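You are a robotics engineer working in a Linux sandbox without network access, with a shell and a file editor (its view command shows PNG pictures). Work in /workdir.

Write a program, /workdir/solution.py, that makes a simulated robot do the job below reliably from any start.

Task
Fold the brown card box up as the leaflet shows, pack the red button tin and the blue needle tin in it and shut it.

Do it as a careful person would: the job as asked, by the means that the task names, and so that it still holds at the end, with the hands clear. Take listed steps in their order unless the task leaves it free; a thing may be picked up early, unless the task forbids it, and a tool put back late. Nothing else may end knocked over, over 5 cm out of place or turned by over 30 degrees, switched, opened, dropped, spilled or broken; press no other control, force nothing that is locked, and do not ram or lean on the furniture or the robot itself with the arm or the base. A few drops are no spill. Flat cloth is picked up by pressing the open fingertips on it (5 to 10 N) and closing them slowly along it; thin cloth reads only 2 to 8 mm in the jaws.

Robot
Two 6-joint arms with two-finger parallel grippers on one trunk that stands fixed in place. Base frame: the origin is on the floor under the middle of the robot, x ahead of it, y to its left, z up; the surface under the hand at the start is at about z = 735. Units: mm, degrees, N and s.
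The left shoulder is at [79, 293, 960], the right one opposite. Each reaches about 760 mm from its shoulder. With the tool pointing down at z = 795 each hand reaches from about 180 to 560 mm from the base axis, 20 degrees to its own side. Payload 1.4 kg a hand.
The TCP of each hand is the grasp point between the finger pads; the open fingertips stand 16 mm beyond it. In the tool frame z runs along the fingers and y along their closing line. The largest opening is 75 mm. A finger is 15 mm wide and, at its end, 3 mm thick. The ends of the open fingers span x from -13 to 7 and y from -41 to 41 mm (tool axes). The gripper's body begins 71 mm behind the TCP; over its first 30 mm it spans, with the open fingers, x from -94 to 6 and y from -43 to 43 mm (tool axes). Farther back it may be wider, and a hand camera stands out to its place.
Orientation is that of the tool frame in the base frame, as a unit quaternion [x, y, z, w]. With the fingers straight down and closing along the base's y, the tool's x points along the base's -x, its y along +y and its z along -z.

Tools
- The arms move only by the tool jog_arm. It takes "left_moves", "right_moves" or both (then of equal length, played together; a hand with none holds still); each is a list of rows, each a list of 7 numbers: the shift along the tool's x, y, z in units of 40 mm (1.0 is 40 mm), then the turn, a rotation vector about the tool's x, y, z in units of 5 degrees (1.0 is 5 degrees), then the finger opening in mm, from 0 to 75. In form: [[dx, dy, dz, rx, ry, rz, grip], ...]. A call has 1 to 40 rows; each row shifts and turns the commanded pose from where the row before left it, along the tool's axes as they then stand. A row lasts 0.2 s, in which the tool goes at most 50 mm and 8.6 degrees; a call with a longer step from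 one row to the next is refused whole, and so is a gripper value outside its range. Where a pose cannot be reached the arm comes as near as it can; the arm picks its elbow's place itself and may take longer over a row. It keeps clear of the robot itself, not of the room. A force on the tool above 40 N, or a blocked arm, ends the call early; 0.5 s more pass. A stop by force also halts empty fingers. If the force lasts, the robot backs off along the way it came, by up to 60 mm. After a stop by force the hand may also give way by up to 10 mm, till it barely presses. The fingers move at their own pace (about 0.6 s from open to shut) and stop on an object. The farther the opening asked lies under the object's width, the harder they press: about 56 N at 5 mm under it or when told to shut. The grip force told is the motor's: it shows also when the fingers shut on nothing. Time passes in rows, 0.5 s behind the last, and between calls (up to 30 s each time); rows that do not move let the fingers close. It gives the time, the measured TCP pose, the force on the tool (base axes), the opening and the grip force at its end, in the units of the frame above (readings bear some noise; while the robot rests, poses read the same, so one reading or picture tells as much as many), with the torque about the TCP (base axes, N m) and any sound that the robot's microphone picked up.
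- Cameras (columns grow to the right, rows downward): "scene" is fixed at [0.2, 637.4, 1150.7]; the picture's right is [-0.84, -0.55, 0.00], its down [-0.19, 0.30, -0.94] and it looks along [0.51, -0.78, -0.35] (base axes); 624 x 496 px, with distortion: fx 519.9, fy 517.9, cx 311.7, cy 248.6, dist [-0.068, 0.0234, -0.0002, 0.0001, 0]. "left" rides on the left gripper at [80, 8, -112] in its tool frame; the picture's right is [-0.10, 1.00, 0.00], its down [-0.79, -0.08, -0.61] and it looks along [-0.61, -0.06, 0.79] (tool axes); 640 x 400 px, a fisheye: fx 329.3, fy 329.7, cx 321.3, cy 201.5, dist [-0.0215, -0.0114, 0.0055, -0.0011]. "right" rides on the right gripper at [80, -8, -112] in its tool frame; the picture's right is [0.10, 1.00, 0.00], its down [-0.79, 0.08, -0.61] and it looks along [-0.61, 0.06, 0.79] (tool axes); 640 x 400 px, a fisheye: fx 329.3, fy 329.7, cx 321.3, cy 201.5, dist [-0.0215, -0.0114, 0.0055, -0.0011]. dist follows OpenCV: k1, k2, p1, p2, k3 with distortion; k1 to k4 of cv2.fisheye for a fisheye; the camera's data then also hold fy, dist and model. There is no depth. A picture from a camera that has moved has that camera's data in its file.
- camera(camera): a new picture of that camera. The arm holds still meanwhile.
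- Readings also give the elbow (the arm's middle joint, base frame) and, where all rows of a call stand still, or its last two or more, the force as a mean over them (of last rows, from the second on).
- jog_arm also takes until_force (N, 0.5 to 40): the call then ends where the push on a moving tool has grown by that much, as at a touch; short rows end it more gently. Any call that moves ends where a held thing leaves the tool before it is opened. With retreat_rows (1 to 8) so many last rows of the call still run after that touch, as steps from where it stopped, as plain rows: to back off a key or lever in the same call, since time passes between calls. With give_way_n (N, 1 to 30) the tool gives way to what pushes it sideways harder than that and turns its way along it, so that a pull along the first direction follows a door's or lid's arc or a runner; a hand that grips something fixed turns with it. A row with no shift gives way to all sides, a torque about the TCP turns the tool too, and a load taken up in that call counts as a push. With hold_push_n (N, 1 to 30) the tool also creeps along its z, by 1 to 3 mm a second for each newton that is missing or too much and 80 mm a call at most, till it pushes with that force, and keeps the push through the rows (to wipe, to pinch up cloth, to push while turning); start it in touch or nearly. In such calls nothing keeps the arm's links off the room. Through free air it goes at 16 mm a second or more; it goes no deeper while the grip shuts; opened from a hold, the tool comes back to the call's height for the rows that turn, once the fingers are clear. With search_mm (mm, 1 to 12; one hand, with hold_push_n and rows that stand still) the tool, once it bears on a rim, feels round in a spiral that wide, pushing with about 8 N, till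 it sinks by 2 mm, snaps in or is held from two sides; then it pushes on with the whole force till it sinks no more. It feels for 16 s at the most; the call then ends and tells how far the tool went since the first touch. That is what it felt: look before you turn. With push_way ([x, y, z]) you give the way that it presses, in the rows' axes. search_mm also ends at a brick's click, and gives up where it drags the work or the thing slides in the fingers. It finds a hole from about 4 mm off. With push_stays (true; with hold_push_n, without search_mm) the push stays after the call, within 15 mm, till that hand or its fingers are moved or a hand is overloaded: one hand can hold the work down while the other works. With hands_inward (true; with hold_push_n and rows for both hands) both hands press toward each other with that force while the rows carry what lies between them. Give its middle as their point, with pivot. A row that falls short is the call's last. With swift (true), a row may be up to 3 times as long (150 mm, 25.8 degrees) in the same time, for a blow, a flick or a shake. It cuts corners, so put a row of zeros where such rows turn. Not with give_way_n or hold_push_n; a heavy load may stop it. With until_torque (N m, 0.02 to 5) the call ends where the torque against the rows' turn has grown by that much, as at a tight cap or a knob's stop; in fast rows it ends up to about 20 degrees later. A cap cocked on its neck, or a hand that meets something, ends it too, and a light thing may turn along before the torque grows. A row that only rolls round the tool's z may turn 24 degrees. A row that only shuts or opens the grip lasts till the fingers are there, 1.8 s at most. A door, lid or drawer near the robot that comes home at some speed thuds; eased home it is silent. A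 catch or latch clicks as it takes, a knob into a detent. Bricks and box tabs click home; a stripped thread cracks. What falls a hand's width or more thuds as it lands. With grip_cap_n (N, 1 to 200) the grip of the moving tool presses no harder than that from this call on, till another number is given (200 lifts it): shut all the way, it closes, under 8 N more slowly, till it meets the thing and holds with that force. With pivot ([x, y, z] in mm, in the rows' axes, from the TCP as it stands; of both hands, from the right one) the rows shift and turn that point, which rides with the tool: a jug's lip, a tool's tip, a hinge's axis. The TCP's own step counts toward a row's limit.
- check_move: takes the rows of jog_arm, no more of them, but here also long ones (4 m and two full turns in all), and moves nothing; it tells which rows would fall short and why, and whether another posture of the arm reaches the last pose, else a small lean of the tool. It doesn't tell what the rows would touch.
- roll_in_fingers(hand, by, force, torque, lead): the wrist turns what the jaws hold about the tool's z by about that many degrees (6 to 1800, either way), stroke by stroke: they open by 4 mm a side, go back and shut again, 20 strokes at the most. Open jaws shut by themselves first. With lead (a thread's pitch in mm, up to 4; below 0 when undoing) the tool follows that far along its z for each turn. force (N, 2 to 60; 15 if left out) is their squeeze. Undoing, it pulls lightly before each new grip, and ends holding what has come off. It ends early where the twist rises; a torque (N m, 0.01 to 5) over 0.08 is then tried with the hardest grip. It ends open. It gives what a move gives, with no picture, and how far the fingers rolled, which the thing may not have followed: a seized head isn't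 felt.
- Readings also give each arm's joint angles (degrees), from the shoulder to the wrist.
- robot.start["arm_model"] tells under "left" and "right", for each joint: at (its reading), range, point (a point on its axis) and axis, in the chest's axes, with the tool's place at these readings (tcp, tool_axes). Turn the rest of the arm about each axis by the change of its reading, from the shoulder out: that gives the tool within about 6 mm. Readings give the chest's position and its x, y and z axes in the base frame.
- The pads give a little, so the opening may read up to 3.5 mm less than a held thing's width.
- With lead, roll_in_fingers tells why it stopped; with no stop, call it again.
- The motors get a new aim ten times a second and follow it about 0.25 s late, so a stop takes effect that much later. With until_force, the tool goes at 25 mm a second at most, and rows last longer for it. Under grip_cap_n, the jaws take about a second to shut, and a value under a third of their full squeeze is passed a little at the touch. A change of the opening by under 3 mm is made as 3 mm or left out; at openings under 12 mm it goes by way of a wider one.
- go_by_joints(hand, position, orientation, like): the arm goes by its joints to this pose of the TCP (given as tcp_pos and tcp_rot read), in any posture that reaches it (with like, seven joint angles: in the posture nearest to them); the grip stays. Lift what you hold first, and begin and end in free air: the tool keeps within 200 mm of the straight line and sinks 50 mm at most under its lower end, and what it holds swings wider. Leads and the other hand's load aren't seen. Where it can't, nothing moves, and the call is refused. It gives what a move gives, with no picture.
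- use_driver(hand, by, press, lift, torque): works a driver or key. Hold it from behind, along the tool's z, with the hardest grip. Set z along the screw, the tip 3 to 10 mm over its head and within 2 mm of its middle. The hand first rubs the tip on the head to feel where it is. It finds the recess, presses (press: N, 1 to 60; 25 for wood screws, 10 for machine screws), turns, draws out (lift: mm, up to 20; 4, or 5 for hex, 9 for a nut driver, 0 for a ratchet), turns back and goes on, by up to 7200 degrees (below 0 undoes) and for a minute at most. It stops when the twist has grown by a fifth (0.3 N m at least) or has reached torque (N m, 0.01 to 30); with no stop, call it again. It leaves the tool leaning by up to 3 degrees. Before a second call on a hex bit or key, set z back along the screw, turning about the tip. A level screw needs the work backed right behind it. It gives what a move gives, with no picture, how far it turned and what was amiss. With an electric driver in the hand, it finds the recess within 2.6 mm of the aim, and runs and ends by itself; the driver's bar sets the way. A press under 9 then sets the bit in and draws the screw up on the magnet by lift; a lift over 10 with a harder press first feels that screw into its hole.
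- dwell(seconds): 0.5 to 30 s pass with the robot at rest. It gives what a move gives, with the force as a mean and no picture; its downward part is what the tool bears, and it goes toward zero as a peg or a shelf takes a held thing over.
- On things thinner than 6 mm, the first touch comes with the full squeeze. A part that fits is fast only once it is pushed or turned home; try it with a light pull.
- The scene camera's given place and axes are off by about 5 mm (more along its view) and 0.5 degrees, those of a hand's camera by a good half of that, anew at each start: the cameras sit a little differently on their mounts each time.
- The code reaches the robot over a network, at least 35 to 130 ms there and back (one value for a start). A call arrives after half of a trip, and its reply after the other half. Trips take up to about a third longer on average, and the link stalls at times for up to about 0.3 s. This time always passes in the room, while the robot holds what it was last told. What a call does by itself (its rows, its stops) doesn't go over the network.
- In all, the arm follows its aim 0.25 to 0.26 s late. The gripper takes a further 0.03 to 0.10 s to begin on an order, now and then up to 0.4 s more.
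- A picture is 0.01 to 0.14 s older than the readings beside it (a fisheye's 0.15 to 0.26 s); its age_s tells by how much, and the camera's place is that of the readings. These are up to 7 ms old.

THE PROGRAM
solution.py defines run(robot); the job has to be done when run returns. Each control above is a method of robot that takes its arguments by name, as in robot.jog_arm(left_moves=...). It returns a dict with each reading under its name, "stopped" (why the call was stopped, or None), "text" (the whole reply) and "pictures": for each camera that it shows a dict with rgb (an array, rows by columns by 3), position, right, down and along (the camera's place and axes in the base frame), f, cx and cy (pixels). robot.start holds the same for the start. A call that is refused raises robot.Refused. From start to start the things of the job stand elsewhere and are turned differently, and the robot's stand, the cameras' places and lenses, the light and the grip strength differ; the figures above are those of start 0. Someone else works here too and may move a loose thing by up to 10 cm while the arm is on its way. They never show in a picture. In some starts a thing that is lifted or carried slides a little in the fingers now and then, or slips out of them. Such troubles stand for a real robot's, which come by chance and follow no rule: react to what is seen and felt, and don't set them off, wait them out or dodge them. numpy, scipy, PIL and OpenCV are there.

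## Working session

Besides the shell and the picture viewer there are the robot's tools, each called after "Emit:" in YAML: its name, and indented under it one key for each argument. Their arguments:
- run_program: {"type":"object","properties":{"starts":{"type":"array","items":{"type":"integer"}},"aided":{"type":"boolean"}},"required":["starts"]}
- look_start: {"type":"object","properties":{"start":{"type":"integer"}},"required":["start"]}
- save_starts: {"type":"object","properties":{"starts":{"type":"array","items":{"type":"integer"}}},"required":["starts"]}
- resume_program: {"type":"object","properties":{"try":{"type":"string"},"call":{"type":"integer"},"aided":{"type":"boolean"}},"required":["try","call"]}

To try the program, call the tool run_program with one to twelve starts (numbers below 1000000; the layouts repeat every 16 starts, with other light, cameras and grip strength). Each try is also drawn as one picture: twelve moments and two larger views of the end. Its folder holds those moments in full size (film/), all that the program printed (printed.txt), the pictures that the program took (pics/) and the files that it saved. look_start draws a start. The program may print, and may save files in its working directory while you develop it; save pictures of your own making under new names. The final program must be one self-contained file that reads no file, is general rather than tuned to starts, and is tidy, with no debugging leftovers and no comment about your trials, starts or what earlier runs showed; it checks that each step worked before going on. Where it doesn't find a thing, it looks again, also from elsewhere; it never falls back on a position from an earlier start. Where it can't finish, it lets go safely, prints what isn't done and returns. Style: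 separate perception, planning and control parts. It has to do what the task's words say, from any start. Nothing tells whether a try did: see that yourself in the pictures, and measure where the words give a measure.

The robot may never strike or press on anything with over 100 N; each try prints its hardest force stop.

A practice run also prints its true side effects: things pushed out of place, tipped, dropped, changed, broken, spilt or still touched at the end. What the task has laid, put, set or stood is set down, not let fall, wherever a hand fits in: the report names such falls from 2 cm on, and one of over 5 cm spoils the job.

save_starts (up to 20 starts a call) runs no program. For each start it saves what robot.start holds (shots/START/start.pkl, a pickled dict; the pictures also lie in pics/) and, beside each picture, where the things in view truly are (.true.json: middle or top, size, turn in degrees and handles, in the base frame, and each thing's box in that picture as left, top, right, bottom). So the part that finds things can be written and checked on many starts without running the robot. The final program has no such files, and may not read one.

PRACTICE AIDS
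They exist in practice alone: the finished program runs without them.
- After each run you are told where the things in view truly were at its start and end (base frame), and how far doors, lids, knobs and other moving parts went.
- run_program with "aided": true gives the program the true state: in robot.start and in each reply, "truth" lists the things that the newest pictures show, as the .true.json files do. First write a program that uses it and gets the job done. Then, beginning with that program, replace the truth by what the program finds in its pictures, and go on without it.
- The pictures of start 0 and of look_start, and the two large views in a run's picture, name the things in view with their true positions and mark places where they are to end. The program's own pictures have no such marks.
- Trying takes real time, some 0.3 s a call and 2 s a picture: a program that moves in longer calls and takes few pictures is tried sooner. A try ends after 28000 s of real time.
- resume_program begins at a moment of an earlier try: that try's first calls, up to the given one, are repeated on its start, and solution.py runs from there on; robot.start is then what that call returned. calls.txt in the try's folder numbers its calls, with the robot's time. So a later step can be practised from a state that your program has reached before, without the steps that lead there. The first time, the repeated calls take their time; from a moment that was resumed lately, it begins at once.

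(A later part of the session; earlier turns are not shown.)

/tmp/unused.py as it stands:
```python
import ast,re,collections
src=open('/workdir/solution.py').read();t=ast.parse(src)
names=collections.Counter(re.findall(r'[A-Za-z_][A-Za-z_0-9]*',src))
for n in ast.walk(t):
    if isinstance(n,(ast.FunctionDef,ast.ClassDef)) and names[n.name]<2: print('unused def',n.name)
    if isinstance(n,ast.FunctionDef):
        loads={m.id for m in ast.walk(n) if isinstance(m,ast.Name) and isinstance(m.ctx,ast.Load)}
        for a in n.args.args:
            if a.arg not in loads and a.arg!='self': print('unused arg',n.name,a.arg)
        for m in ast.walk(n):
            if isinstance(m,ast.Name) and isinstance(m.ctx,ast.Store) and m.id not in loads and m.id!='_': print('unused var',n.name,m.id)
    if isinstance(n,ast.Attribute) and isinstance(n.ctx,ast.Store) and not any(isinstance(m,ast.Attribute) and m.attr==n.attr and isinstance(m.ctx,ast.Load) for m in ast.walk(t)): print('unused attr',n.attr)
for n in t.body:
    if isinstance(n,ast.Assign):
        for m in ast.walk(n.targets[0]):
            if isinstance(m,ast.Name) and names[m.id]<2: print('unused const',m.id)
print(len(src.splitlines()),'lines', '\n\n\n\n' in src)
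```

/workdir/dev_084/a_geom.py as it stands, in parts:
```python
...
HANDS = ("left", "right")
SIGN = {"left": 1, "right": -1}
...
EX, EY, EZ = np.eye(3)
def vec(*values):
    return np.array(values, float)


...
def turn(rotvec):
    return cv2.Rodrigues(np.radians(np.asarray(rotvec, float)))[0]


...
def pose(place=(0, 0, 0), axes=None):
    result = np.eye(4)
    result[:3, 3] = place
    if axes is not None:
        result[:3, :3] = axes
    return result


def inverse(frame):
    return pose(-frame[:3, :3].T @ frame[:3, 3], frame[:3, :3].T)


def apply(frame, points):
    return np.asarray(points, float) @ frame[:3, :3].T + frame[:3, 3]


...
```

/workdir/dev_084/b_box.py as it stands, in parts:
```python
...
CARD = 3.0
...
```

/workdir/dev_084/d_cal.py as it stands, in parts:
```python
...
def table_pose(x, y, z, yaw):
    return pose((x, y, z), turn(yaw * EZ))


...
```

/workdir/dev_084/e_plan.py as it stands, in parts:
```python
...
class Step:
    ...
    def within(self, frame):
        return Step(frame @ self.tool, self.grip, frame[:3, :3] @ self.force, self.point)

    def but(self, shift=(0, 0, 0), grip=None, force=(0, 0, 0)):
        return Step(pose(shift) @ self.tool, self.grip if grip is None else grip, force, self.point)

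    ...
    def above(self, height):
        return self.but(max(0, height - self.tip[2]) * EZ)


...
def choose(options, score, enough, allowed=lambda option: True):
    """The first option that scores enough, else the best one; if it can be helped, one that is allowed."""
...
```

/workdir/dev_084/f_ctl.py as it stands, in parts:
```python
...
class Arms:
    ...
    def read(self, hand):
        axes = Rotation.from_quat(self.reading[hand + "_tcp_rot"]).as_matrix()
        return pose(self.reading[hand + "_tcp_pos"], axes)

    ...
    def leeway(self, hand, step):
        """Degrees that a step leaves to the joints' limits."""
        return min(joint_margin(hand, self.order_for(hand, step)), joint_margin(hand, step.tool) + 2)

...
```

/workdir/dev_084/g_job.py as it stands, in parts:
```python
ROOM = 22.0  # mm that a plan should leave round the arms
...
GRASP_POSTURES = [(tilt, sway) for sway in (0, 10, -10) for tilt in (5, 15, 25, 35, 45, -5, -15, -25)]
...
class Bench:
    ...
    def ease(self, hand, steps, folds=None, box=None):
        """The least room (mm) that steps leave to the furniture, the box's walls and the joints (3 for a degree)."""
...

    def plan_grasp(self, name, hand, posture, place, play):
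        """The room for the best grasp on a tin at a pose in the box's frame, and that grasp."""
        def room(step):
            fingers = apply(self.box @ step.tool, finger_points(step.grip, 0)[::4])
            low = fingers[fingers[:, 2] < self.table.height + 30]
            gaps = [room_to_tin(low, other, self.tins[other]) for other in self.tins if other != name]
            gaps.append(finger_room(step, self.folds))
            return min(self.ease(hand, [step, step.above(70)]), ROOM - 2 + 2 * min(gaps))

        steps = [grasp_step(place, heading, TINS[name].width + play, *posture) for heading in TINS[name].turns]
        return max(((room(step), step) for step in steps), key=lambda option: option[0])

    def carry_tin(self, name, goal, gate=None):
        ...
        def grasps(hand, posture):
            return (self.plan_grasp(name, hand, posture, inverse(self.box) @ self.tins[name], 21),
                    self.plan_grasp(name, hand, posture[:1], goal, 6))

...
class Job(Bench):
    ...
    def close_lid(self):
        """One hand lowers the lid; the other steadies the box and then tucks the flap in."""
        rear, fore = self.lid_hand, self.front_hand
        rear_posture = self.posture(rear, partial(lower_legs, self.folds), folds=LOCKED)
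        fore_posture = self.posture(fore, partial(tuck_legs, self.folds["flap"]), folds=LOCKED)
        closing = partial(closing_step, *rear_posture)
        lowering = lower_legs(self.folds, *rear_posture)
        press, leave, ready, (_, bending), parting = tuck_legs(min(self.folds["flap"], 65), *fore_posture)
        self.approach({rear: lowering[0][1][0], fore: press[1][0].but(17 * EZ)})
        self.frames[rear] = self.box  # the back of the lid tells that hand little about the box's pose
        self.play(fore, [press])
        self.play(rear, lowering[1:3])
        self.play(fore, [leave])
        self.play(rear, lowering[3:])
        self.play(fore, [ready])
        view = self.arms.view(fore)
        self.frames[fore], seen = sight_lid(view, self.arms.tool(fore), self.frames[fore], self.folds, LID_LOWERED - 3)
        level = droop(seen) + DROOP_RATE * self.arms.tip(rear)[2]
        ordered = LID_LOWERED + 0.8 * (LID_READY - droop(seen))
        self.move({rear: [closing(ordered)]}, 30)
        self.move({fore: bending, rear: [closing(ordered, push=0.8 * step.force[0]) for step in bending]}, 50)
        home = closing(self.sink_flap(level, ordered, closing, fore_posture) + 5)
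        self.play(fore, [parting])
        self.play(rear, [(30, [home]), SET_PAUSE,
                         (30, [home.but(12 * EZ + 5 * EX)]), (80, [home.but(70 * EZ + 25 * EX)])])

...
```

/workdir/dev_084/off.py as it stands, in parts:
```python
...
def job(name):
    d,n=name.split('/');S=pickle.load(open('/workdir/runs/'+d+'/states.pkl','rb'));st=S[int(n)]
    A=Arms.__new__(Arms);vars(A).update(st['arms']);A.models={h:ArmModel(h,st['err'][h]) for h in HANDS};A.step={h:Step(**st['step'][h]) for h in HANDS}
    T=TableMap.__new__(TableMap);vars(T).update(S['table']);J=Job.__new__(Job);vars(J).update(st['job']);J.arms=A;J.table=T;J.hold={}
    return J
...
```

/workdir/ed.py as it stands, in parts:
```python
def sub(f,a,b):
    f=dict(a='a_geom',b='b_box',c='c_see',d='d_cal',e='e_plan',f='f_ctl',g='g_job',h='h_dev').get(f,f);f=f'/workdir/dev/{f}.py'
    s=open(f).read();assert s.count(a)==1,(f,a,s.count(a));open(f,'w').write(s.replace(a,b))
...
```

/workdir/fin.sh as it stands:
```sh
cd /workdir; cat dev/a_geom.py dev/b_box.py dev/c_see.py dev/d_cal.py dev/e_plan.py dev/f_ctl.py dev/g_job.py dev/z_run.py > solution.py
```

```bash
cd /workdir; python3 - <<'E'
exec(open('/workdir/ed.py').read())
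sub('g','''    def plan_grasp(self, name, hand, posture, place, play):
        """The room for the best grasp on a tin at a pose in the box's frame, and that grasp."""
''','''    def plan_grasp(self, name, hand, posture, place, play, gate=None):
        """The room for the best grasp on a tin at a pose in the box's frame, and that grasp.

        If the tin comes by way of a gate, the arm has to manage the same grasp there.
        """
''')
sub('g','''            return min(self.ease(hand, [step, step.above(70)]), ROOM - 2 + 2 * min(gaps))
''','''            entry = step if gate is None else step.but(gate - place[:3, 3])
            return min(self.ease(hand, [step, step.above(70)]), ROOM - 2 + 2 * min(gaps),
                       3 * self.arms.leeway(hand, entry.within(self.box)))
''')
sub('g','posture[:1], goal, 6))','posture[:1], goal, 6, gate))')
sub('g','closing, fore_posture) + 5)','closing, fore_posture) + 2)')
E
cat > /tmp/gate2.py <<'E'
exec(open('/workdir/dev/off.py').read())
import glob,re
for f in ['runs/079_start73/out.txt','runs/082_start84/out.txt','runs/082_start77/out.txt']:
    L=open(f).read().split('\n');n=None
    for name in ('red','blue'):
        for l in L:
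            if l.startswith(('TINS','LOOK')): n=l.split()[1]
            if l.startswith('  carry '+name) and n and int(n)>400: break
        J=job(f.split('/')[1]+'/'+n);s=SIGN[J.lid_hand];print(f[5:16],l.strip(),end=': ')
        for x,y in {'blue':[(14,27*s),(-12,27*s)],'red':[(-13,-32*s)]}[name]:
          goal=table_pose(x,y,CARD/2,0)
          source = apply(inverse(J.box), J.tins[name][:3, 3])
          gate = min((vec(-15, 135 * s, 0), vec(-140, 0, 0)), key=lambda place: np.linalg.norm(place - source))
          for g in (None,gate):
            def grasps(hand, posture): return (J.plan_grasp(name, hand, posture, inverse(J.box) @ J.tins[name], 21), J.plan_grasp(name, hand, posture[:1], goal, 6,g))
            def merit(option):
                tilt, sway = option[1]
                return min(room for room, _ in grasps(*option)) + min(tilt, 0) - abs(sway) / 2
            hands = HANDS if J.tins[name][1, 3] > 0 else HANDS[::-1]
            hand, posture = choose(product(hands, GRASP_POSTURES), merit, ROOM)
            (r1,take),(r2,put)=grasps(hand,posture);w=put.but(gate-goal[:3,3]).above(32)
            lw=lambda st:round(J.arms.leeway(hand,st.within(J.box)))
            print(hand[0],posture,round(r2),'gate',lw(w),end=' -> ' if g is None else ' | ')
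        print()
        if name=='blue':
            for dx,dy,a in((-10,10,3),(-5,5,2),(0,10,4)):
                B=J.box;J.box=pose((dx,dy,0))@B@pose((0,0,0),turn(a*EZ));goal=table_pose(14,27*s,CARD/2,0)
                print('   shifted',[(round(r),round(J.arms.leeway('right',p.but(gate-goal[:3,3]).within(J.box)))) for r,p in (J.plan_grasp(name,'right',(5,),goal,6,g) for g in(None,gate))],end='');J.box=B
            print()
E
python3 /tmp/gate2.py
```

```text
079_start73 carry red [428.6  79.5 734.5]: l (5, 0) 39 gate 17 -> l (5, 0) 39 gate 17 | 
079_start73 carry blue [384.7  31.6 734.5]: r (5, 0) 33 gate 38 -> r (5, 0) 33 gate 38 | r (5, 0) 27 gate 38 -> r (5, 0) 27 gate 38 | 
   shifted [(34, 39), (34, 39)]   shifted [(33, 39), (33, 39)]   shifted [(18, 5), (18, 38)]
082_start84 carry red [430.3  79.  735.9]: l (5, 0) 39 gate 16 -> l (5, 0) 39 gate 16 | 
082_start84 carry blue [386.4  30.1 735.9]: r (5, 0) 31 gate 37 -> r (5, 0) 31 gate 37 | r (5, 0) 23 gate 37 -> r (5, 0) 23 gate 37 | 
   shifted [(32, 38), (32, 38)]   shifted [(30, 38), (30, 38)]   shifted [(16, 3), (16, 38)]
082_start77 carry red [429.6  84.5 736.3]: l (5, 0) 39 gate 13 -> l (5, 0) 39 gate 13 | 
082_start77 carry blue [ 380.  -310.   733.3]: r (5, 0) 34 gate 36 -> r (5, 0) 34 gate 36 | r (5, 0) 34 gate 36 -> r (5, 0) 34 gate 36 | 
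   shifted [(34, 37), (34, 37)]   shifted [(34, 37), (34, 37)]   shifted [(34, 36), (34, 36)]
```

```bash
cd /workdir; sh fin.sh; python3 /tmp/unused.py; awk 'length>120' solution.py; python3 -m py_compile solution.py; rm -rf dev_088; cp -r dev dev_088; diff final_084.py solution.py
```

```text
unused def run
2222 lines False
1770,1771c1770,1774
<     def plan_grasp(self, name, hand, posture, place, play):
<         """The room for the best grasp on a tin at a pose in the box's frame, and that grasp."""
---
>     def plan_grasp(self, name, hand, posture, place, play, gate=None):
>         """The room for the best grasp on a tin at a pose in the box's frame, and that grasp.
> 
>         If the tin comes by way of a gate, the arm has to manage the same grasp there.
>         """
1777c1780,1782
<             return min(self.ease(hand, [step, step.above(70)]), ROOM - 2 + 2 * min(gaps))
---
>             entry = step if gate is None else step.but(gate - place[:3, 3])
>             return min(self.ease(hand, [step, step.above(70)]), ROOM - 2 + 2 * min(gaps),
>                        3 * self.arms.leeway(hand, entry.within(self.box)))
1786c1791
<                     self.plan_grasp(name, hand, posture[:1], goal, 6))
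---
>                     self.plan_grasp(name, hand, posture[:1], goal, 6, gate))
2172c2177
<         home = closing(self.sink_flap(level, ordered, closing, fore_posture) + 5)
---
>         home = closing(self.sink_flap(level, ordered, closing, fore_posture) + 2)
```

Emit:
run_program:
  starts: [105,106,107,108,109,110,111,112,113,114,115,116]

```text
start 105: the program ran to its end; ended at 1099 s after 716 calls; force stops 1, the hardest at 40 N; side effects: none; picture: runs/088_start105/film.png
truly, at the start (base frame, mm): brown card box middle [343.0, -89.0, 736.0], turned -82.0 degrees; red button tin middle [312.0, 124.0, 744.0], turned -109.0 degrees; brown card box inside top [344.0, -89.0, 738.0], turned -82.0 degrees; blue needle tin middle [298.0, -319.0, 744.0], turned -74.0 degrees; brown card box left front ear middle [227.0, -3.0, 736.0], turned to -0.0 degrees (shut 90.0, open 0.0); brown card box left side middle [329.0, 11.0, 736.0], turned to -0.0 degrees (shut 90.0, open 0.0); brown card box right side middle [356.0, -189.0, 736.0], turned to -0.0 degrees (shut 90.0, open 0.0); brown card box front wall middle [242.0, -103.0, 736.0], turned to -0.0 degrees (shut 90.0, open 0.0); brown card box right front ear middle [255.0, -203.0, 736.0], turned to -0.0 degrees (shut 90.0, open 0.0); brown card box wall top middle [215.0, -107.0, 736.0], turned to -0.0 degrees (shut 90.0, open 0.0); brown card box right back ear middle [456.0, -175.0, 736.0], turned to 0.0 degrees (shut 90.0, open 0.0); brown card box inner wall middle [187.0, -110.0, 736.0], turned to 0.0 degrees (shut 90.0, open 0.0); brown card box left back ear middle [428.0, 25.0, 736.0], turned to 0.0 degrees (shut 90.0, open 0.0); brown card box back wall middle [443.0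, -75.0, 736.0], turned to -0.0 degrees (shut 90.0, open 0.0); brown card box right lid wing middle [554.0, -151.0, 736.0], turned to 0.0 degrees (shut 90.0, open 0.0); brown card box left lid wing middle [529.0, 28.0, 736.0], turned to 0.0 degrees (shut 90.0, open 0.0)
truly, at the end (base frame, mm): brown card box middle [399.0, 59.0, 736.0], turned -157.0 degrees; brown card box inside top [400.0, 57.0, 738.0], turned -157.0 degrees; brown card box wall top middle [371.0, 126.0, 786.0], turned to 88.0 degrees (shut 90.0, open 0.0); brown card box front wall middle [370.0, 129.0, 761.0], turned to 89.4 degrees (shut 90.0, open 0.0); brown card box inner wall middle [372.0, 123.0, 762.0], turned to 91.1 degrees (shut 90.0, open 0.0); brown card box lid flap middle [374.0, 119.0, 759.0], turned to 84.7 degrees (shut 90.0, open 0.0); brown card box right back ear middle [383.0, -28.0, 761.0], turned to 89.7 degrees (shut 90.0, open 0.0); brown card box lid middle [402.0, 52.0, 782.0], turned to 95.0 degrees (shut 90.0, open 0.0); brown card box back wall middle [430.0, -13.0, 761.0], turned to 87.6 degrees (shut 90.0, open 0.0); brown card box right lid wing middle [335.0, 26.0, 763.0], turned to 89.4 degrees (shut 90.0, open 0.0); brown card box right side middle [329.0, 29.0, 761.0], turned to 89.7 degrees (shut 90.0, open 0.0); brown card box left side middle [470.0, 88.0, 761.0], turned to 89.7 degrees (shut 90.0, open 0.0); small orange t-shirt middle [501.0, 468.0, 766.0], its own corners (two of the hem, then the upper outer ends) [[469.0, 457.0, 744.0], [495.0, 450.0, 736.0], [559.0, 382.0, 736.0], [474.0, 568.0, 737.0]], the middle of its top edge [545.0, 485.0, 737.0], 21% lying open; card box leaflet middle [768.0, -95.0, 868.0], turned -96.0 degrees
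truly, parts that move: brown card box left front ear turns from 90 (shut) to 0 (open) degrees: -0 at the start, -76.2 to 146.8 on the way, 89.6 at the end; brown card box left side turns from 90 (shut) to 0 (open) degrees: -0 at the start, -0 to 160.1 on the way, 89.7 at the end; brown card box right side turns from 90 (shut) to 0 (open) degrees: -0 at the start, -0 to 159.9 on the way, 89.7 at the end; brown card box front wall turns from 90 (shut) to 0 (open) degrees: -0 at the start, -0 to 90.5 on the way, 89.4 at the end; brown card box right front ear turns from 90 (shut) to 0 (open) degrees: -0 at the start, -75.4 to 148.2 on the way, 89.6 at the end; brown card box wall top turns from 90 (shut) to 0 (open) degrees: -0 at the start, -1.3 to 88.7 on the way, 88 at the end; brown card box right back ear turns from 90 (shut) to 0 (open) degrees: 0 at the start, -75.4 to 164.8 on the way, 89.7 at the end; brown card box inner wall turns from 90 (shut) to 0 (open) degrees: 0 at the start, -1 to 103.2 on the way, 91.1 at the end
locking the front wall: a move fell short (stopped in row 11 (right hand): the force on the tool passed its limit at 40 N (the readings are from after the stop); the commanded pose is now the measured one)
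packing the red tin: the red tin is not in the jaws
packing the blue tin: a move fell short (stopped in row 4 (right hand): the held thing left the tool; the commanded pose is now the measured one)
packing the blue tin: a move fell short (stopped in row 21 (right hand): the held thing left the tool; the commanded pose is now the measured one)
The box is folded up, packed and shut.

start 106: the program ran to its end; ended at 994 s after 638 calls; force stops 0; side effects: none; picture: runs/088_start106/film.png
truly, at the start (base frame, mm): brown card box middle [426.0, 3.0, 736.0], turned -116.0 degrees; red button tin middle [418.0, 220.0, 744.0], turned -57.0 degrees; brown card box inside top [428.0, 2.0, 738.0], turned -116.0 degrees; blue needle tin middle [421.0, -219.0, 744.0], turned -66.0 degrees; small orange t-shirt middle [601.0, 568.0, 766.0], its own corners (two of the hem, then the upper outer ends) [[569.0, 557.0, 744.0], [595.0, 550.0, 736.0], [659.0, 482.0, 736.0], [574.0, 668.0, 737.0]], the middle of its top edge [645.0, 585.0, 737.0], 21% lying open; brown card box left front ear middle [377.0, 138.0, 736.0], turned to -0.0 degrees (shut 90.0, open 0.0)
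truly, at the end (base frame, mm): brown card box middle [414.0, 52.0, 736.0], turned -159.0 degrees; brown card box wall top middle [388.0, 120.0, 786.0], turned to 88.2 degrees (shut 90.0, open 0.0); brown card box lid flap middle [391.0, 113.0, 765.0], turned to 87.2 degrees (shut 90.0, open 0.0); brown card box front wall middle [387.0, 123.0, 761.0], turned to 89.4 degrees (shut 90.0, open 0.0); brown card box inner wall middle [389.0, 117.0, 762.0], turned to 90.9 degrees (shut 90.0, open 0.0); brown card box lid middle [416.0, 45.0, 785.0], turned to 92.5 degrees (shut 90.0, open 0.0); brown card box right back ear middle [394.0, -34.0, 761.0], turned to 90.9 degrees (shut 90.0, open 0.0); brown card box right lid wing middle [348.0, 22.0, 767.0], turned to 89.4 degrees (shut 90.0, open 0.0); brown card box right side middle [343.0, 24.0, 761.0], turned to 90.2 degrees (shut 90.0, open 0.0); brown card box back wall middle [442.0, -21.0, 761.0], turned to 87.6 degrees (shut 90.0, open 0.0); brown card box left side middle [485.0, 79.0, 761.0], turned to 90.3 degrees (shut 90.0, open 0.0)
truly, parts that move: brown card box left front ear turns from 90 (shut) to 0 (open) degrees: -0 at the start, -67.8 to 144.3 on the way, 89.6 at the end; brown card box inner wall turns from 90 (shut) to 0 (open) degrees: 0 at the start, -1.3 to 107.4 on the way, 90.9 at the end; brown card box right side turns from 90 (shut) to 0 (open) degrees: -0 at the start, -0 to 160.1 on the way, 90.2 at the end; brown card box wall top turns from 90 (shut) to 0 (open) degrees: -0 at the start, -1.5 to 97.3 on the way, 88.2 at the end; brown card box right back ear turns from 90 (shut) to 0 (open) degrees: 0 at the start, -76 to 162.7 on the way, 90.9 at the end; brown card box right front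 ear turns from 90 (shut) to 0 (open) degrees: -0 at the start, -76.1 to 147.5 on the way, 89.6 at the end; brown card box front wall turns from 90 (shut) to 0 (open) degrees: -0 at the start, -0 to 90.6 on the way, 89.4 at the end; brown card box left side turns from 90 (shut) to 0 (open) degrees: -0 at the start, -0 to 157.5 on the way, 90.3 at the end
The box is folded up, packed and shut.

start 107: the program ran to its end; ended at 1034 s after 657 calls; force stops 0; side effects: none; picture: runs/088_start107/film.png
truly, at the start (base frame, mm): brown card box middle [392.0, -56.0, 736.0], turned -57.0 degrees; red button tin middle [370.0, 209.0, 744.0], turned -119.0 degrees; brown card box inside top [393.0, -55.0, 738.0], turned -57.0 degrees; blue needle tin middle [372.0, -290.0, 744.0], turned -107.0 degrees; brown card box left side middle [337.0, 29.0, 736.0], turned to -0.0 degrees (shut 90.0, open 0.0); brown card box left front ear middle [251.0, -26.0, 736.0], turned to -0.0 degrees (shut 90.0, open 0.0); brown card box left back ear middle [422.0, 83.0, 736.0], turned to 0.0 degrees (shut 90.0, open 0.0); brown card box front wall middle [307.0, -111.0, 736.0], turned to -0.0 degrees (shut 90.0, open 0.0); brown card box wall top middle [283.0, -126.0, 736.0], turned to -0.0 degrees (shut 90.0, open 0.0); brown card box inner wall middle [260.0, -141.0, 736.0], turned to 0.0 degrees (shut 90.0, open 0.0); brown card box back wall middle [477.0, -1.0, 736.0], turned to -0.0 degrees (shut 90.0, open 0.0); brown card box left lid wing middle [512.0, 129.0, 736.0], turned to 0.0 degrees (shut 90.0, open 0.0); brown card box right side middle [447.0, -141.0, 736.0], turned to -0.0 degrees (shut 90.0, open 0.0); brown card box right front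 ear middle [360.0, -196.0, 736.0], turned to -0.0 degrees (shut 90.0, open 0.0); brown card box lid middle [558.0, 51.0, 736.0], turned to 0.0 degrees (shut 90.0, open 0.0); brown card box right back ear middle [531.0, -86.0, 736.0], turned to 0.0 degrees (shut 90.0, open 0.0)
truly, at the end (base frame, mm): brown card box middle [411.0, 48.0, 736.0], turned -160.0 degrees; brown card box wall top middle [385.0, 117.0, 786.0], turned to 88.3 degrees (shut 90.0, open 0.0); brown card box front wall middle [384.0, 120.0, 761.0], turned to 89.4 degrees (shut 90.0, open 0.0); brown card box lid flap middle [388.0, 109.0, 763.0], turned to 86.2 degrees (shut 90.0, open 0.0); brown card box inner wall middle [386.0, 113.0, 761.0], turned to 90.9 degrees (shut 90.0, open 0.0); brown card box lid middle [413.0, 41.0, 784.0], turned to 93.4 degrees (shut 90.0, open 0.0); brown card box right back ear middle [390.0, -38.0, 761.0], turned to 89.8 degrees (shut 90.0, open 0.0); brown card box right lid wing middle [344.0, 18.0, 766.0], turned to 89.1 degrees (shut 90.0, open 0.0); brown card box right side middle [339.0, 21.0, 761.0], turned to 90.1 degrees (shut 90.0, open 0.0); brown card box back wall middle [438.0, -25.0, 761.0], turned to 87.5 degrees (shut 90.0, open 0.0); brown card box left side middle [482.0, 74.0, 761.0], turned to 90.1 degrees (shut 90.0, open 0.0); small orange t-shirt middle [551.0, 518.0, 766.0], its own corners (two of the hem, then the upper outer ends) [[519.0, 507.0, 744.0], [545.0, 500.0, 736.0], [609.0, 432.0, 736.0], [524.0, 618.0, 737.0]], the middle of its top edge [595.0, 535.0, 737.0], 21% lying open
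truly, parts that move: brown card box left side turns from 90 (shut) to 0 (open) degrees: -0 at the start, -0 to 160.6 on the way, 90.1 at the end; brown card box left front ear turns from 90 (shut) to 0 (open) degrees: -0 at the start, -77.6 to 146.6 on the way, 89.6 at the end; brown card box left back ear turns from 90 (shut) to 0 (open) degrees: 0 at the start, -77.6 to 163.2 on the way, 89.4 at the end; brown card box front wall turns from 90 (shut) to 0 (open) degrees: -0 at the start, -0 to 90.6 on the way, 89.4 at the end; brown card box wall top turns from 90 (shut) to 0 (open) degrees: -0 at the start, -0 to 96.4 on the way, 88.3 at the end; brown card box inner wall turns from 90 (shut) to 0 (open) degrees: 0 at the start, 0 to 110.6 on the way, 90.9 at the end; brown card box back wall turns from 90 (shut) to 0 (open) degrees: -0 at the start, -0.8 to 90.7 on the way, 87.5 at the end; brown card box left lid wing turns from 90 (shut) to 0 (open) degrees: 0 at the start, 0 to 163.9 on the way, 97.1 at the end
folding up the lid's flap: the box is not where it was
The box is folded up, packed and shut.

start 108: the program ran to its end; ended at 1033 s after 638 calls; force stops 0; side effects: none; picture: runs/088_start108/film.png
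truly, at the start (base frame, mm): brown card box middle [427.0, 3.0, 736.0], turned -53.0 degrees; red button tin middle [410.0, 261.0, 744.0], turned -70.0 degrees; brown card box inside top [429.0, 4.0, 738.0], turned -53.0 degrees; blue needle tin middle [398.0, -247.0, 744.0], turned -104.0 degrees; brown card box inner wall middle [302.0, -92.0, 736.0], turned to 0.0 degrees (shut 90.0, open 0.0); brown card box wall top middle [324.0, -75.0, 736.0], turned to -0.0 degrees (shut 90.0, open 0.0); brown card box front wall middle [347.0, -58.0, 736.0], turned to -0.0 degrees (shut 90.0, open 0.0); brown card box right front ear middle [407.0, -139.0, 736.0], turned to -0.0 degrees (shut 90.0, open 0.0); brown card box left front ear middle [285.0, 22.0, 736.0], turned to -0.0 degrees (shut 90.0, open 0.0); brown card box right side middle [488.0, -77.0, 736.0], turned to -0.0 degrees (shut 90.0, open 0.0); brown card box left side middle [366.0, 84.0, 736.0], turned to -0.0 degrees (shut 90.0, open 0.0); brown card box back wall middle [508.0, 64.0, 736.0], turned to -0.0 degrees (shut 90.0, open 0.0); brown card box right back ear middle [568.0, -16.0, 736.0], turned to 0.0 degrees (shut 90.0, open 0.0); brown card box left back ear middle [446.0, 145.0, 736.0], turned to 0.0 degrees (shut 90.0, open 0.0); small orange t-shirt middle [601.0, 568.0, 766.0], its own corners (two of the hem, then the upper outer ends) [[569.0, 557.0, 744.0], [595.0, 550.0, 736.0], [659.0, 482.0, 736.0], [574.0, 668.0, 737.0]], the middle of its top edge [645.0, 585.0, 737.0], 21% lying open; small folded t-shirt middle [408.0, 827.0, 766.0], turned -89.0 degrees
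truly, at the end (base frame, mm): brown card box middle [401.0, 53.0, 736.0], turned -159.0 degrees; brown card box wall top middle [374.0, 122.0, 786.0], turned to 88.6 degrees (shut 90.0, open 0.0); brown card box lid flap middle [377.0, 114.0, 765.0], turned to 87.2 degrees (shut 90.0, open 0.0); brown card box front wall middle [373.0, 125.0, 761.0], turned to 89.4 degrees (shut 90.0, open 0.0); brown card box inner wall middle [375.0, 118.0, 761.0], turned to 90.6 degrees (shut 90.0, open 0.0); brown card box lid middle [403.0, 47.0, 785.0], turned to 92.5 degrees (shut 90.0, open 0.0); brown card box right back ear middle [382.0, -32.0, 761.0], turned to 90.8 degrees (shut 90.0, open 0.0); brown card box right lid wing middle [335.0, 23.0, 767.0], turned to 89.1 degrees (shut 90.0, open 0.0); brown card box back wall middle [429.0, -19.0, 761.0], turned to 87.5 degrees (shut 90.0, open 0.0); brown card box right side middle [330.0, 25.0, 761.0], turned to 90.2 degrees (shut 90.0, open 0.0); brown card box left side middle [472.0, 81.0, 761.0], turned to 90.4 degrees (shut 90.0, open 0.0)
truly, parts that move: brown card box inner wall turns from 90 (shut) to 0 (open) degrees: 0 at the start, -0.5 to 110.3 on the way, 90.6 at the end; brown card box wall top turns from 90 (shut) to 0 (open) degrees: -0 at the start, -0.8 to 97.3 on the way, 88.6 at the end; brown card box front wall turns from 90 (shut) to 0 (open) degrees: -0 at the start, -0 to 90.6 on the way, 89.4 at the end; brown card box right front ear turns from 90 (shut) to 0 (open) degrees: -0 at the start, -54.6 to 148 on the way, 89.6 at the end; brown card box left front ear turns from 90 (shut) to 0 (open) degrees: -0 at the start, -77.7 to 146.3 on the way, 89.6 at the end; brown card box right side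 turns from 90 (shut) to 0 (open) degrees: -0 at the start, -0 to 153.6 on the way, 90.2 at the end; brown card box left side turns from 90 (shut) to 0 (open) degrees: -0 at the start, -0 to 160.6 on the way, 90.4 at the end; brown card box back wall turns from 90 (shut) to 0 (open) degrees: -0 at the start, -0.7 to 90.7 on the way, 87.5 at the end
The box is folded up, packed and shut.

start 109: the program ran to its end; ended at 1010 s after 638 calls; force stops 0; side effects: none; picture: runs/088_start109/film.png
truly, at the start (base frame, mm): brown card box middle [445.0, 45.0, 736.0], turned -96.0 degrees; red button tin middle [393.0, 287.0, 744.0], turned -103.0 degrees; brown card box inside top [447.0, 45.0, 738.0], turned -96.0 degrees; blue needle tin middle [432.0, -208.0, 744.0], turned -80.0 degrees; brown card box right front ear middle [332.0, -44.0, 736.0], turned to -0.0 degrees (shut 90.0, open 0.0); brown card box left front ear middle [354.0, 157.0, 736.0], turned to -0.0 degrees (shut 90.0, open 0.0); brown card box right side middle [434.0, -55.0, 736.0], turned to -0.0 degrees (shut 90.0, open 0.0); brown card box front wall middle [344.0, 57.0, 736.0], turned to -0.0 degrees (shut 90.0, open 0.0); brown card box wall top middle [317.0, 60.0, 736.0], turned to -0.0 degrees (shut 90.0, open 0.0); brown card box left side middle [456.0, 146.0, 736.0], turned to -0.0 degrees (shut 90.0, open 0.0); brown card box inner wall middle [289.0, 63.0, 736.0], turned to 0.0 degrees (shut 90.0, open 0.0); brown card box right back ear middle [534.0, -66.0, 736.0], turned to 0.0 degrees (shut 90.0, open 0.0); brown card box left back ear middle [556.0, 134.0, 736.0], turned to 0.0 degrees (shut 90.0, open 0.0); brown card box back wall middle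 [546.0, 34.0, 736.0], turned to -0.0 degrees (shut 90.0, open 0.0); brown card box right lid wing middle [634.0, -67.0, 736.0], turned to 0.0 degrees (shut 90.0, open 0.0); brown card box lid middle [641.0, 23.0, 736.0], turned to 0.0 degrees (shut 90.0, open 0.0)
truly, at the end (base frame, mm): brown card box middle [412.0, 49.0, 736.0], turned -159.0 degrees; brown card box wall top middle [386.0, 118.0, 786.0], turned to 88.5 degrees (shut 90.0, open 0.0); brown card box lid flap middle [389.0, 110.0, 765.0], turned to 87.1 degrees (shut 90.0, open 0.0); brown card box front wall middle [385.0, 121.0, 761.0], turned to 89.4 degrees (shut 90.0, open 0.0); brown card box inner wall middle [387.0, 114.0, 761.0], turned to 90.7 degrees (shut 90.0, open 0.0); brown card box lid middle [415.0, 42.0, 785.0], turned to 92.5 degrees (shut 90.0, open 0.0); brown card box right back ear middle [393.0, -37.0, 761.0], turned to 89.9 degrees (shut 90.0, open 0.0); brown card box right lid wing middle [346.0, 19.0, 767.0], turned to 89.6 degrees (shut 90.0, open 0.0); brown card box right side middle [341.0, 22.0, 761.0], turned to 90.1 degrees (shut 90.0, open 0.0); brown card box back wall middle [440.0, -23.0, 761.0], turned to 87.4 degrees (shut 90.0, open 0.0); brown card box left lid wing middle [479.0, 70.0, 767.0], turned to 96.7 degrees (shut 90.0, open 0.0); brown card box left side middle [483.0, 76.0, 761.0], turned to 90.4 degrees (shut 90.0, open 0.0)
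truly, parts that move: brown card box right front ear turns from 90 (shut) to 0 (open) degrees: -0 at the start, -67.4 to 146.4 on the way, 89.6 at the end; brown card box left front ear turns from 90 (shut) to 0 (open) degrees: -0 at the start, -71.6 to 145.1 on the way, 89.6 at the end; brown card box right side turns from 90 (shut) to 0 (open) degrees: -0 at the start, -0 to 157.4 on the way, 90.1 at the end; brown card box front wall turns from 90 (shut) to 0 (open) degrees: -0 at the start, -0 to 90.6 on the way, 89.4 at the end; brown card box wall top turns from 90 (shut) to 0 (open) degrees: -0 at the start, -0 to 97.3 on the way, 88.5 at the end; brown card box left side turns from 90 (shut) to 0 (open) degrees: -0 at the start, -0 to 158.7 on the way, 90.4 at the end; brown card box inner wall turns from 90 (shut) to 0 (open) degrees: 0 at the start, -1.4 to 107.6 on the way, 90.7 at the end; brown card box right back ear turns from 90 (shut) to 0 (open) degrees: 0 at the start, -67.3 to 163.7 on the way, 89.9 at the end
The box is folded up, packed and shut.

start 110: the program ran to its end; ended at 1039 s after 657 calls; force stops 0; side effects: none; picture: runs/088_start110/film.png
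truly, at the start (base frame, mm): brown card box middle [400.0, -67.0, 736.0], turned -121.0 degrees; red button tin middle [341.0, 190.0, 744.0], turned -90.0 degrees; brown card box inside top [401.0, -68.0, 738.0], turned -121.0 degrees; blue needle tin middle [346.0, -268.0, 744.0], turned -83.0 degrees; brown card box right side middle [348.0, -154.0, 736.0], turned to -0.0 degrees (shut 90.0, open 0.0); brown card box inner wall middle [266.0, 13.0, 736.0], turned to 0.0 degrees (shut 90.0, open 0.0); brown card box wall top middle [289.0, -1.0, 736.0], turned to -0.0 degrees (shut 90.0, open 0.0); brown card box front wall middle [313.0, -15.0, 736.0], turned to -0.0 degrees (shut 90.0, open 0.0); brown card box left front ear middle [364.0, 72.0, 736.0], turned to -0.0 degrees (shut 90.0, open 0.0); brown card box right back ear middle [434.0, -206.0, 736.0], turned to 0.0 degrees (shut 90.0, open 0.0); brown card box right front ear middle [260.0, -101.0, 736.0], turned to -0.0 degrees (shut 90.0, open 0.0); brown card box back wall middle [487.0, -120.0, 736.0], turned to -0.0 degrees (shut 90.0, open 0.0); brown card box left side middle [452.0, 19.0, 736.0], turned to -0.0 degrees (shut 90.0, open 0.0); brown card box right lid wing middle [525.0, -248.0, 736.0], turned to 0.0 degrees (shut 90.0, open 0.0); brown card box lid middle [569.0, -169.0, 736.0], turned to 0.0 degrees (shut 90.0, open 0.0); brown card box left back ear middle [538.0, -33.0, 736.0], turned to 0.0 degrees (shut 90.0, open 0.0)
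truly, at the end (base frame, mm): brown card box middle [411.0, 40.0, 736.0], turned -161.0 degrees; brown card box wall top middle [387.0, 110.0, 786.0], turned to 88.4 degrees (shut 90.0, open 0.0); brown card box lid flap middle [390.0, 102.0, 765.0], turned to 87.1 degrees (shut 90.0, open 0.0); brown card box front wall middle [386.0, 113.0, 761.0], turned to 89.4 degrees (shut 90.0, open 0.0); brown card box inner wall middle [388.0, 106.0, 761.0], turned to 90.7 degrees (shut 90.0, open 0.0); brown card box lid middle [413.0, 34.0, 785.0], turned to 92.5 degrees (shut 90.0, open 0.0); brown card box right back ear middle [388.0, -45.0, 761.0], turned to 90.0 degrees (shut 90.0, open 0.0); brown card box right lid wing middle [344.0, 13.0, 767.0], turned to 89.2 degrees (shut 90.0, open 0.0); brown card box right side middle [339.0, 16.0, 761.0], turned to 90.2 degrees (shut 90.0, open 0.0); brown card box back wall middle [436.0, -33.0, 761.0], turned to 87.5 degrees (shut 90.0, open 0.0); brown card box left side middle [483.0, 65.0, 761.0], turned to 90.3 degrees (shut 90.0, open 0.0); small orange t-shirt middle [551.0, 518.0, 766.0], its own corners (two of the hem, then the upper outer ends) [[519.0, 507.0, 744.0], [545.0, 500.0, 736.0], [609.0, 432.0, 736.0], [524.0, 618.0, 737.0]], the middle of its top edge [595.0, 535.0, 737.0], 21% lying open
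truly, parts that move: brown card box right side turns from 90 (shut) to 0 (open) degrees: -0 at the start, -0 to 160.6 on the way, 90.2 at the end; brown card box inner wall turns from 90 (shut) to 0 (open) degrees: 0 at the start, -0.7 to 109.9 on the way, 90.7 at the end; brown card box wall top turns from 90 (shut) to 0 (open) degrees: -0 at the start, -0.6 to 97.2 on the way, 88.4 at the end; brown card box front wall turns from 90 (shut) to 0 (open) degrees: -0 at the start, -0 to 90.6 on the way, 89.4 at the end; brown card box left front ear turns from 90 (shut) to 0 (open) degrees: -0 at the start, -70.3 to 145.2 on the way, 89.6 at the end; brown card box right back ear turns from 90 (shut) to 0 (open) degrees: 0 at the start, -77.7 to 163.9 on the way, 90 at the end; brown card box right front ear turns from 90 (shut) to 0 (open) degrees: -0 at the start, -77.8 to 145.2 on the way, 89.6 at the end; brown card box back wall turns from 90 (shut) to 0 (open) degrees: -0 at the start, -0.8 to 90.7 on the way, 87.5 at the end
The box is folded up, packed and shut.

start 111: the program ran to its end; ended at 987 s after 639 calls; force stops 0; side effects: none; picture: runs/088_start111/film.png
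truly, at the start (base frame, mm): brown card box middle [436.0, 18.0, 736.0], turned -71.0 degrees; red button tin middle [403.0, 270.0, 744.0], turned -58.0 degrees; brown card box inside top [437.0, 19.0, 738.0], turned -71.0 degrees; blue needle tin middle [393.0, -268.0, 744.0], turned -95.0 degrees; brown card box right front ear middle [371.0, -110.0, 736.0], turned to -0.0 degrees (shut 90.0, open 0.0); brown card box inner wall middle [287.0, -32.0, 736.0], turned to 0.0 degrees (shut 90.0, open 0.0); brown card box wall top middle [313.0, -23.0, 736.0], turned to -0.0 degrees (shut 90.0, open 0.0); brown card box front wall middle [340.0, -14.0, 736.0], turned to -0.0 degrees (shut 90.0, open 0.0); brown card box right side middle [468.0, -78.0, 736.0], turned to -0.0 degrees (shut 90.0, open 0.0); brown card box left front ear middle [306.0, 81.0, 736.0], turned to -0.0 degrees (shut 90.0, open 0.0); brown card box left side middle [403.0, 114.0, 736.0], turned to -0.0 degrees (shut 90.0, open 0.0); brown card box right back ear middle [563.0, -45.0, 736.0], turned to 0.0 degrees (shut 90.0, open 0.0); brown card box back wall middle [532.0, 51.0, 736.0], turned to -0.0 degrees (shut 90.0, open 0.0); brown card box left back ear middle [499.0, 146.0, 736.0], turned to 0.0 degrees (shut 90.0, open 0.0); brown card box right lid wing middle [654.0, -4.0, 736.0], turned to 0.0 degrees (shut 90.0, open 0.0); brown card box lid middle [622.0, 81.0, 736.0], turned to 0.0 degrees (shut 90.0, open 0.0)
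truly, at the end (base frame, mm): brown card box middle [409.0, 56.0, 736.0], turned -158.0 degrees; brown card box wall top middle [381.0, 124.0, 786.0], turned to 88.4 degrees (shut 90.0, open 0.0); brown card box lid flap middle [385.0, 116.0, 766.0], turned to 87.2 degrees (shut 90.0, open 0.0); brown card box front wall middle [380.0, 127.0, 761.0], turned to 89.4 degrees (shut 90.0, open 0.0); brown card box inner wall middle [383.0, 120.0, 761.0], turned to 90.8 degrees (shut 90.0, open 0.0); brown card box lid middle [412.0, 49.0, 786.0], turned to 92.5 degrees (shut 90.0, open 0.0); brown card box right back ear middle [392.0, -31.0, 761.0], turned to 90.1 degrees (shut 90.0, open 0.0); brown card box right lid wing middle [344.0, 25.0, 767.0], turned to 88.7 degrees (shut 90.0, open 0.0); brown card box right side middle [338.0, 27.0, 761.0], turned to 90.1 degrees (shut 90.0, open 0.0); brown card box back wall middle [439.0, -16.0, 761.0], turned to 87.5 degrees (shut 90.0, open 0.0); brown card box left side middle [480.0, 85.0, 761.0], turned to 90.3 degrees (shut 90.0, open 0.0)
truly, parts that move: brown card box right front ear turns from 90 (shut) to 0 (open) degrees: -0 at the start, -70.1 to 144.2 on the way, 89.6 at the end; brown card box inner wall turns from 90 (shut) to 0 (open) degrees: 0 at the start, -1.2 to 111 on the way, 90.8 at the end; brown card box wall top turns from 90 (shut) to 0 (open) degrees: -0 at the start, -1.5 to 88.5 on the way, 88.4 at the end; brown card box front wall turns from 90 (shut) to 0 (open) degrees: -0 at the start, -0 to 90.6 on the way, 89.4 at the end; brown card box right side turns from 90 (shut) to 0 (open) degrees: -0 at the start, -0 to 158.2 on the way, 90.1 at the end; brown card box left front ear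 turns from 90 (shut) to 0 (open) degrees: -0 at the start, -73.7 to 141.5 on the way, 89.6 at the end; brown card box left side turns from 90 (shut) to 0 (open) degrees: -0 at the start, -0 to 159.3 on the way, 90.3 at the end; brown card box right back ear turns from 90 (shut) to 0 (open) degrees: 0 at the start, -70 to 165.2 on the way, 90.1 at the end
The box is folded up, packed and shut.

start 112: the program ran to its end; ended at 1025 s after 669 calls; force stops 0; side effects: none; picture: runs/088_start112/film.png
truly, at the start (base frame, mm): brown card box middle [432.0, 23.0, 736.0], turned -123.0 degrees; red button tin middle [431.0, 241.0, 744.0], turned -92.0 degrees; brown card box inside top [433.0, 22.0, 738.0], turned -123.0 degrees; blue needle tin middle [398.0, -252.0, 744.0], turned -105.0 degrees; brown card box left front ear middle [402.0, 164.0, 736.0], turned to -0.0 degrees (shut 90.0, open 0.0); brown card box inner wall middle [301.0, 109.0, 736.0], turned to 0.0 degrees (shut 90.0, open 0.0); brown card box wall top middle [324.0, 94.0, 736.0], turned to -0.0 degrees (shut 90.0, open 0.0); brown card box front wall middle [347.0, 79.0, 736.0], turned to -0.0 degrees (shut 90.0, open 0.0); brown card box left side middle [487.0, 107.0, 736.0], turned to -0.0 degrees (shut 90.0, open 0.0); brown card box right side middle [376.0, -62.0, 736.0], turned to -0.0 degrees (shut 90.0, open 0.0); brown card box right front ear middle [290.0, -5.0, 736.0], turned to -0.0 degrees (shut 90.0, open 0.0); brown card box right back ear middle [460.0, -117.0, 736.0], turned to 0.0 degrees (shut 90.0, open 0.0); brown card box left back ear middle [571.0, 52.0, 736.0], turned to 0.0 degrees (shut 90.0, open 0.0); brown card box back wall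 middle [516.0, -33.0, 736.0], turned to -0.0 degrees (shut 90.0, open 0.0); brown card box right lid wing middle [549.0, -163.0, 736.0], turned to 0.0 degrees (shut 90.0, open 0.0); brown card box lid middle [596.0, -86.0, 736.0], turned to 0.0 degrees (shut 90.0, open 0.0)
truly, at the end (base frame, mm): brown card box middle [412.0, 50.0, 736.0], turned -159.0 degrees; brown card box wall top middle [385.0, 118.0, 786.0], turned to 88.1 degrees (shut 90.0, open 0.0); brown card box lid flap middle [388.0, 111.0, 766.0], turned to 87.2 degrees (shut 90.0, open 0.0); brown card box front wall middle [384.0, 121.0, 761.0], turned to 89.4 degrees (shut 90.0, open 0.0); brown card box inner wall middle [387.0, 115.0, 762.0], turned to 91.0 degrees (shut 90.0, open 0.0); brown card box lid middle [415.0, 43.0, 786.0], turned to 92.4 degrees (shut 90.0, open 0.0); brown card box right back ear middle [393.0, -36.0, 761.0], turned to 89.5 degrees (shut 90.0, open 0.0); brown card box right lid wing middle [346.0, 20.0, 767.0], turned to 89.2 degrees (shut 90.0, open 0.0); brown card box right side middle [341.0, 22.0, 761.0], turned to 90.1 degrees (shut 90.0, open 0.0); brown card box back wall middle [440.0, -22.0, 761.0], turned to 87.4 degrees (shut 90.0, open 0.0); brown card box left side middle [483.0, 78.0, 761.0], turned to 90.1 degrees (shut 90.0, open 0.0)
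truly, parts that move: brown card box left front ear turns from 90 (shut) to 0 (open) degrees: -0 at the start, -68.5 to 144.5 on the way, 89.6 at the end; brown card box inner wall turns from 90 (shut) to 0 (open) degrees: 0 at the start, -1.3 to 110.5 on the way, 91 at the end; brown card box wall top turns from 90 (shut) to 0 (open) degrees: -0 at the start, -0.3 to 97.5 on the way, 88.1 at the end; brown card box front wall turns from 90 (shut) to 0 (open) degrees: -0 at the start, -0 to 90.6 on the way, 89.4 at the end; brown card box left side turns from 90 (shut) to 0 (open) degrees: -0 at the start, -0 to 157.8 on the way, 90.1 at the end; brown card box right side turns from 90 (shut) to 0 (open) degrees: -0 at the start, -0 to 160.3 on the way, 90.1 at the end; brown card box right front ear turns from 90 (shut) to 0 (open) degrees: -0 at the start, -76.9 to 145.6 on the way, 89.6 at the end; brown card box right back ear turns from 90 (shut) to 0 (open) degrees: 0 at the start, -76.8 to 162.9 on the way, 89.5 at the end
putting the red tin aside: the red tin is not in the jaws
The box is folded up, packed and shut.

start 113: the program ran to its end; ended at 981 s after 619 calls; force stops 0; side effects: none; picture: runs/088_start113/film.png
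truly, at the start (base frame, mm): brown card box middle [425.0, -14.0, 736.0], turned -98.0 degrees; red button tin middle [391.0, 259.0, 744.0], turned -91.0 degrees; brown card box inside top [427.0, -14.0, 738.0], turned -98.0 degrees; blue needle tin middle [417.0, -256.0, 744.0], turned -70.0 degrees; brown card box right front ear middle [310.0, -101.0, 736.0], turned to -0.0 degrees (shut 90.0, open 0.0); brown card box left front ear middle [337.0, 100.0, 736.0], turned to -0.0 degrees (shut 90.0, open 0.0); brown card box right side middle [412.0, -114.0, 736.0], turned to -0.0 degrees (shut 90.0, open 0.0); brown card box left side middle [439.0, 86.0, 736.0], turned to -0.0 degrees (shut 90.0, open 0.0); brown card box front wall middle [325.0, -1.0, 736.0], turned to -0.0 degrees (shut 90.0, open 0.0); brown card box wall top middle [297.0, 3.0, 736.0], turned to -0.0 degrees (shut 90.0, open 0.0); brown card box inner wall middle [270.0, 7.0, 736.0], turned to 0.0 degrees (shut 90.0, open 0.0); brown card box left back ear middle [538.0, 73.0, 736.0], turned to 0.0 degrees (shut 90.0, open 0.0); brown card box right back ear middle [512.0, -128.0, 736.0], turned to 0.0 degrees (shut 90.0, open 0.0); brown card box back wall middle [526.0, -28.0, 736.0], turned to -0.0 degrees (shut 90.0, open 0.0); brown card box left lid wing middle [636.0, 49.0, 736.0], turned to 0.0 degrees (shut 90.0, open 0.0); brown card box right lid wing middle [612.0, -131.0, 736.0], turned to 0.0 degrees (shut 90.0, open 0.0)
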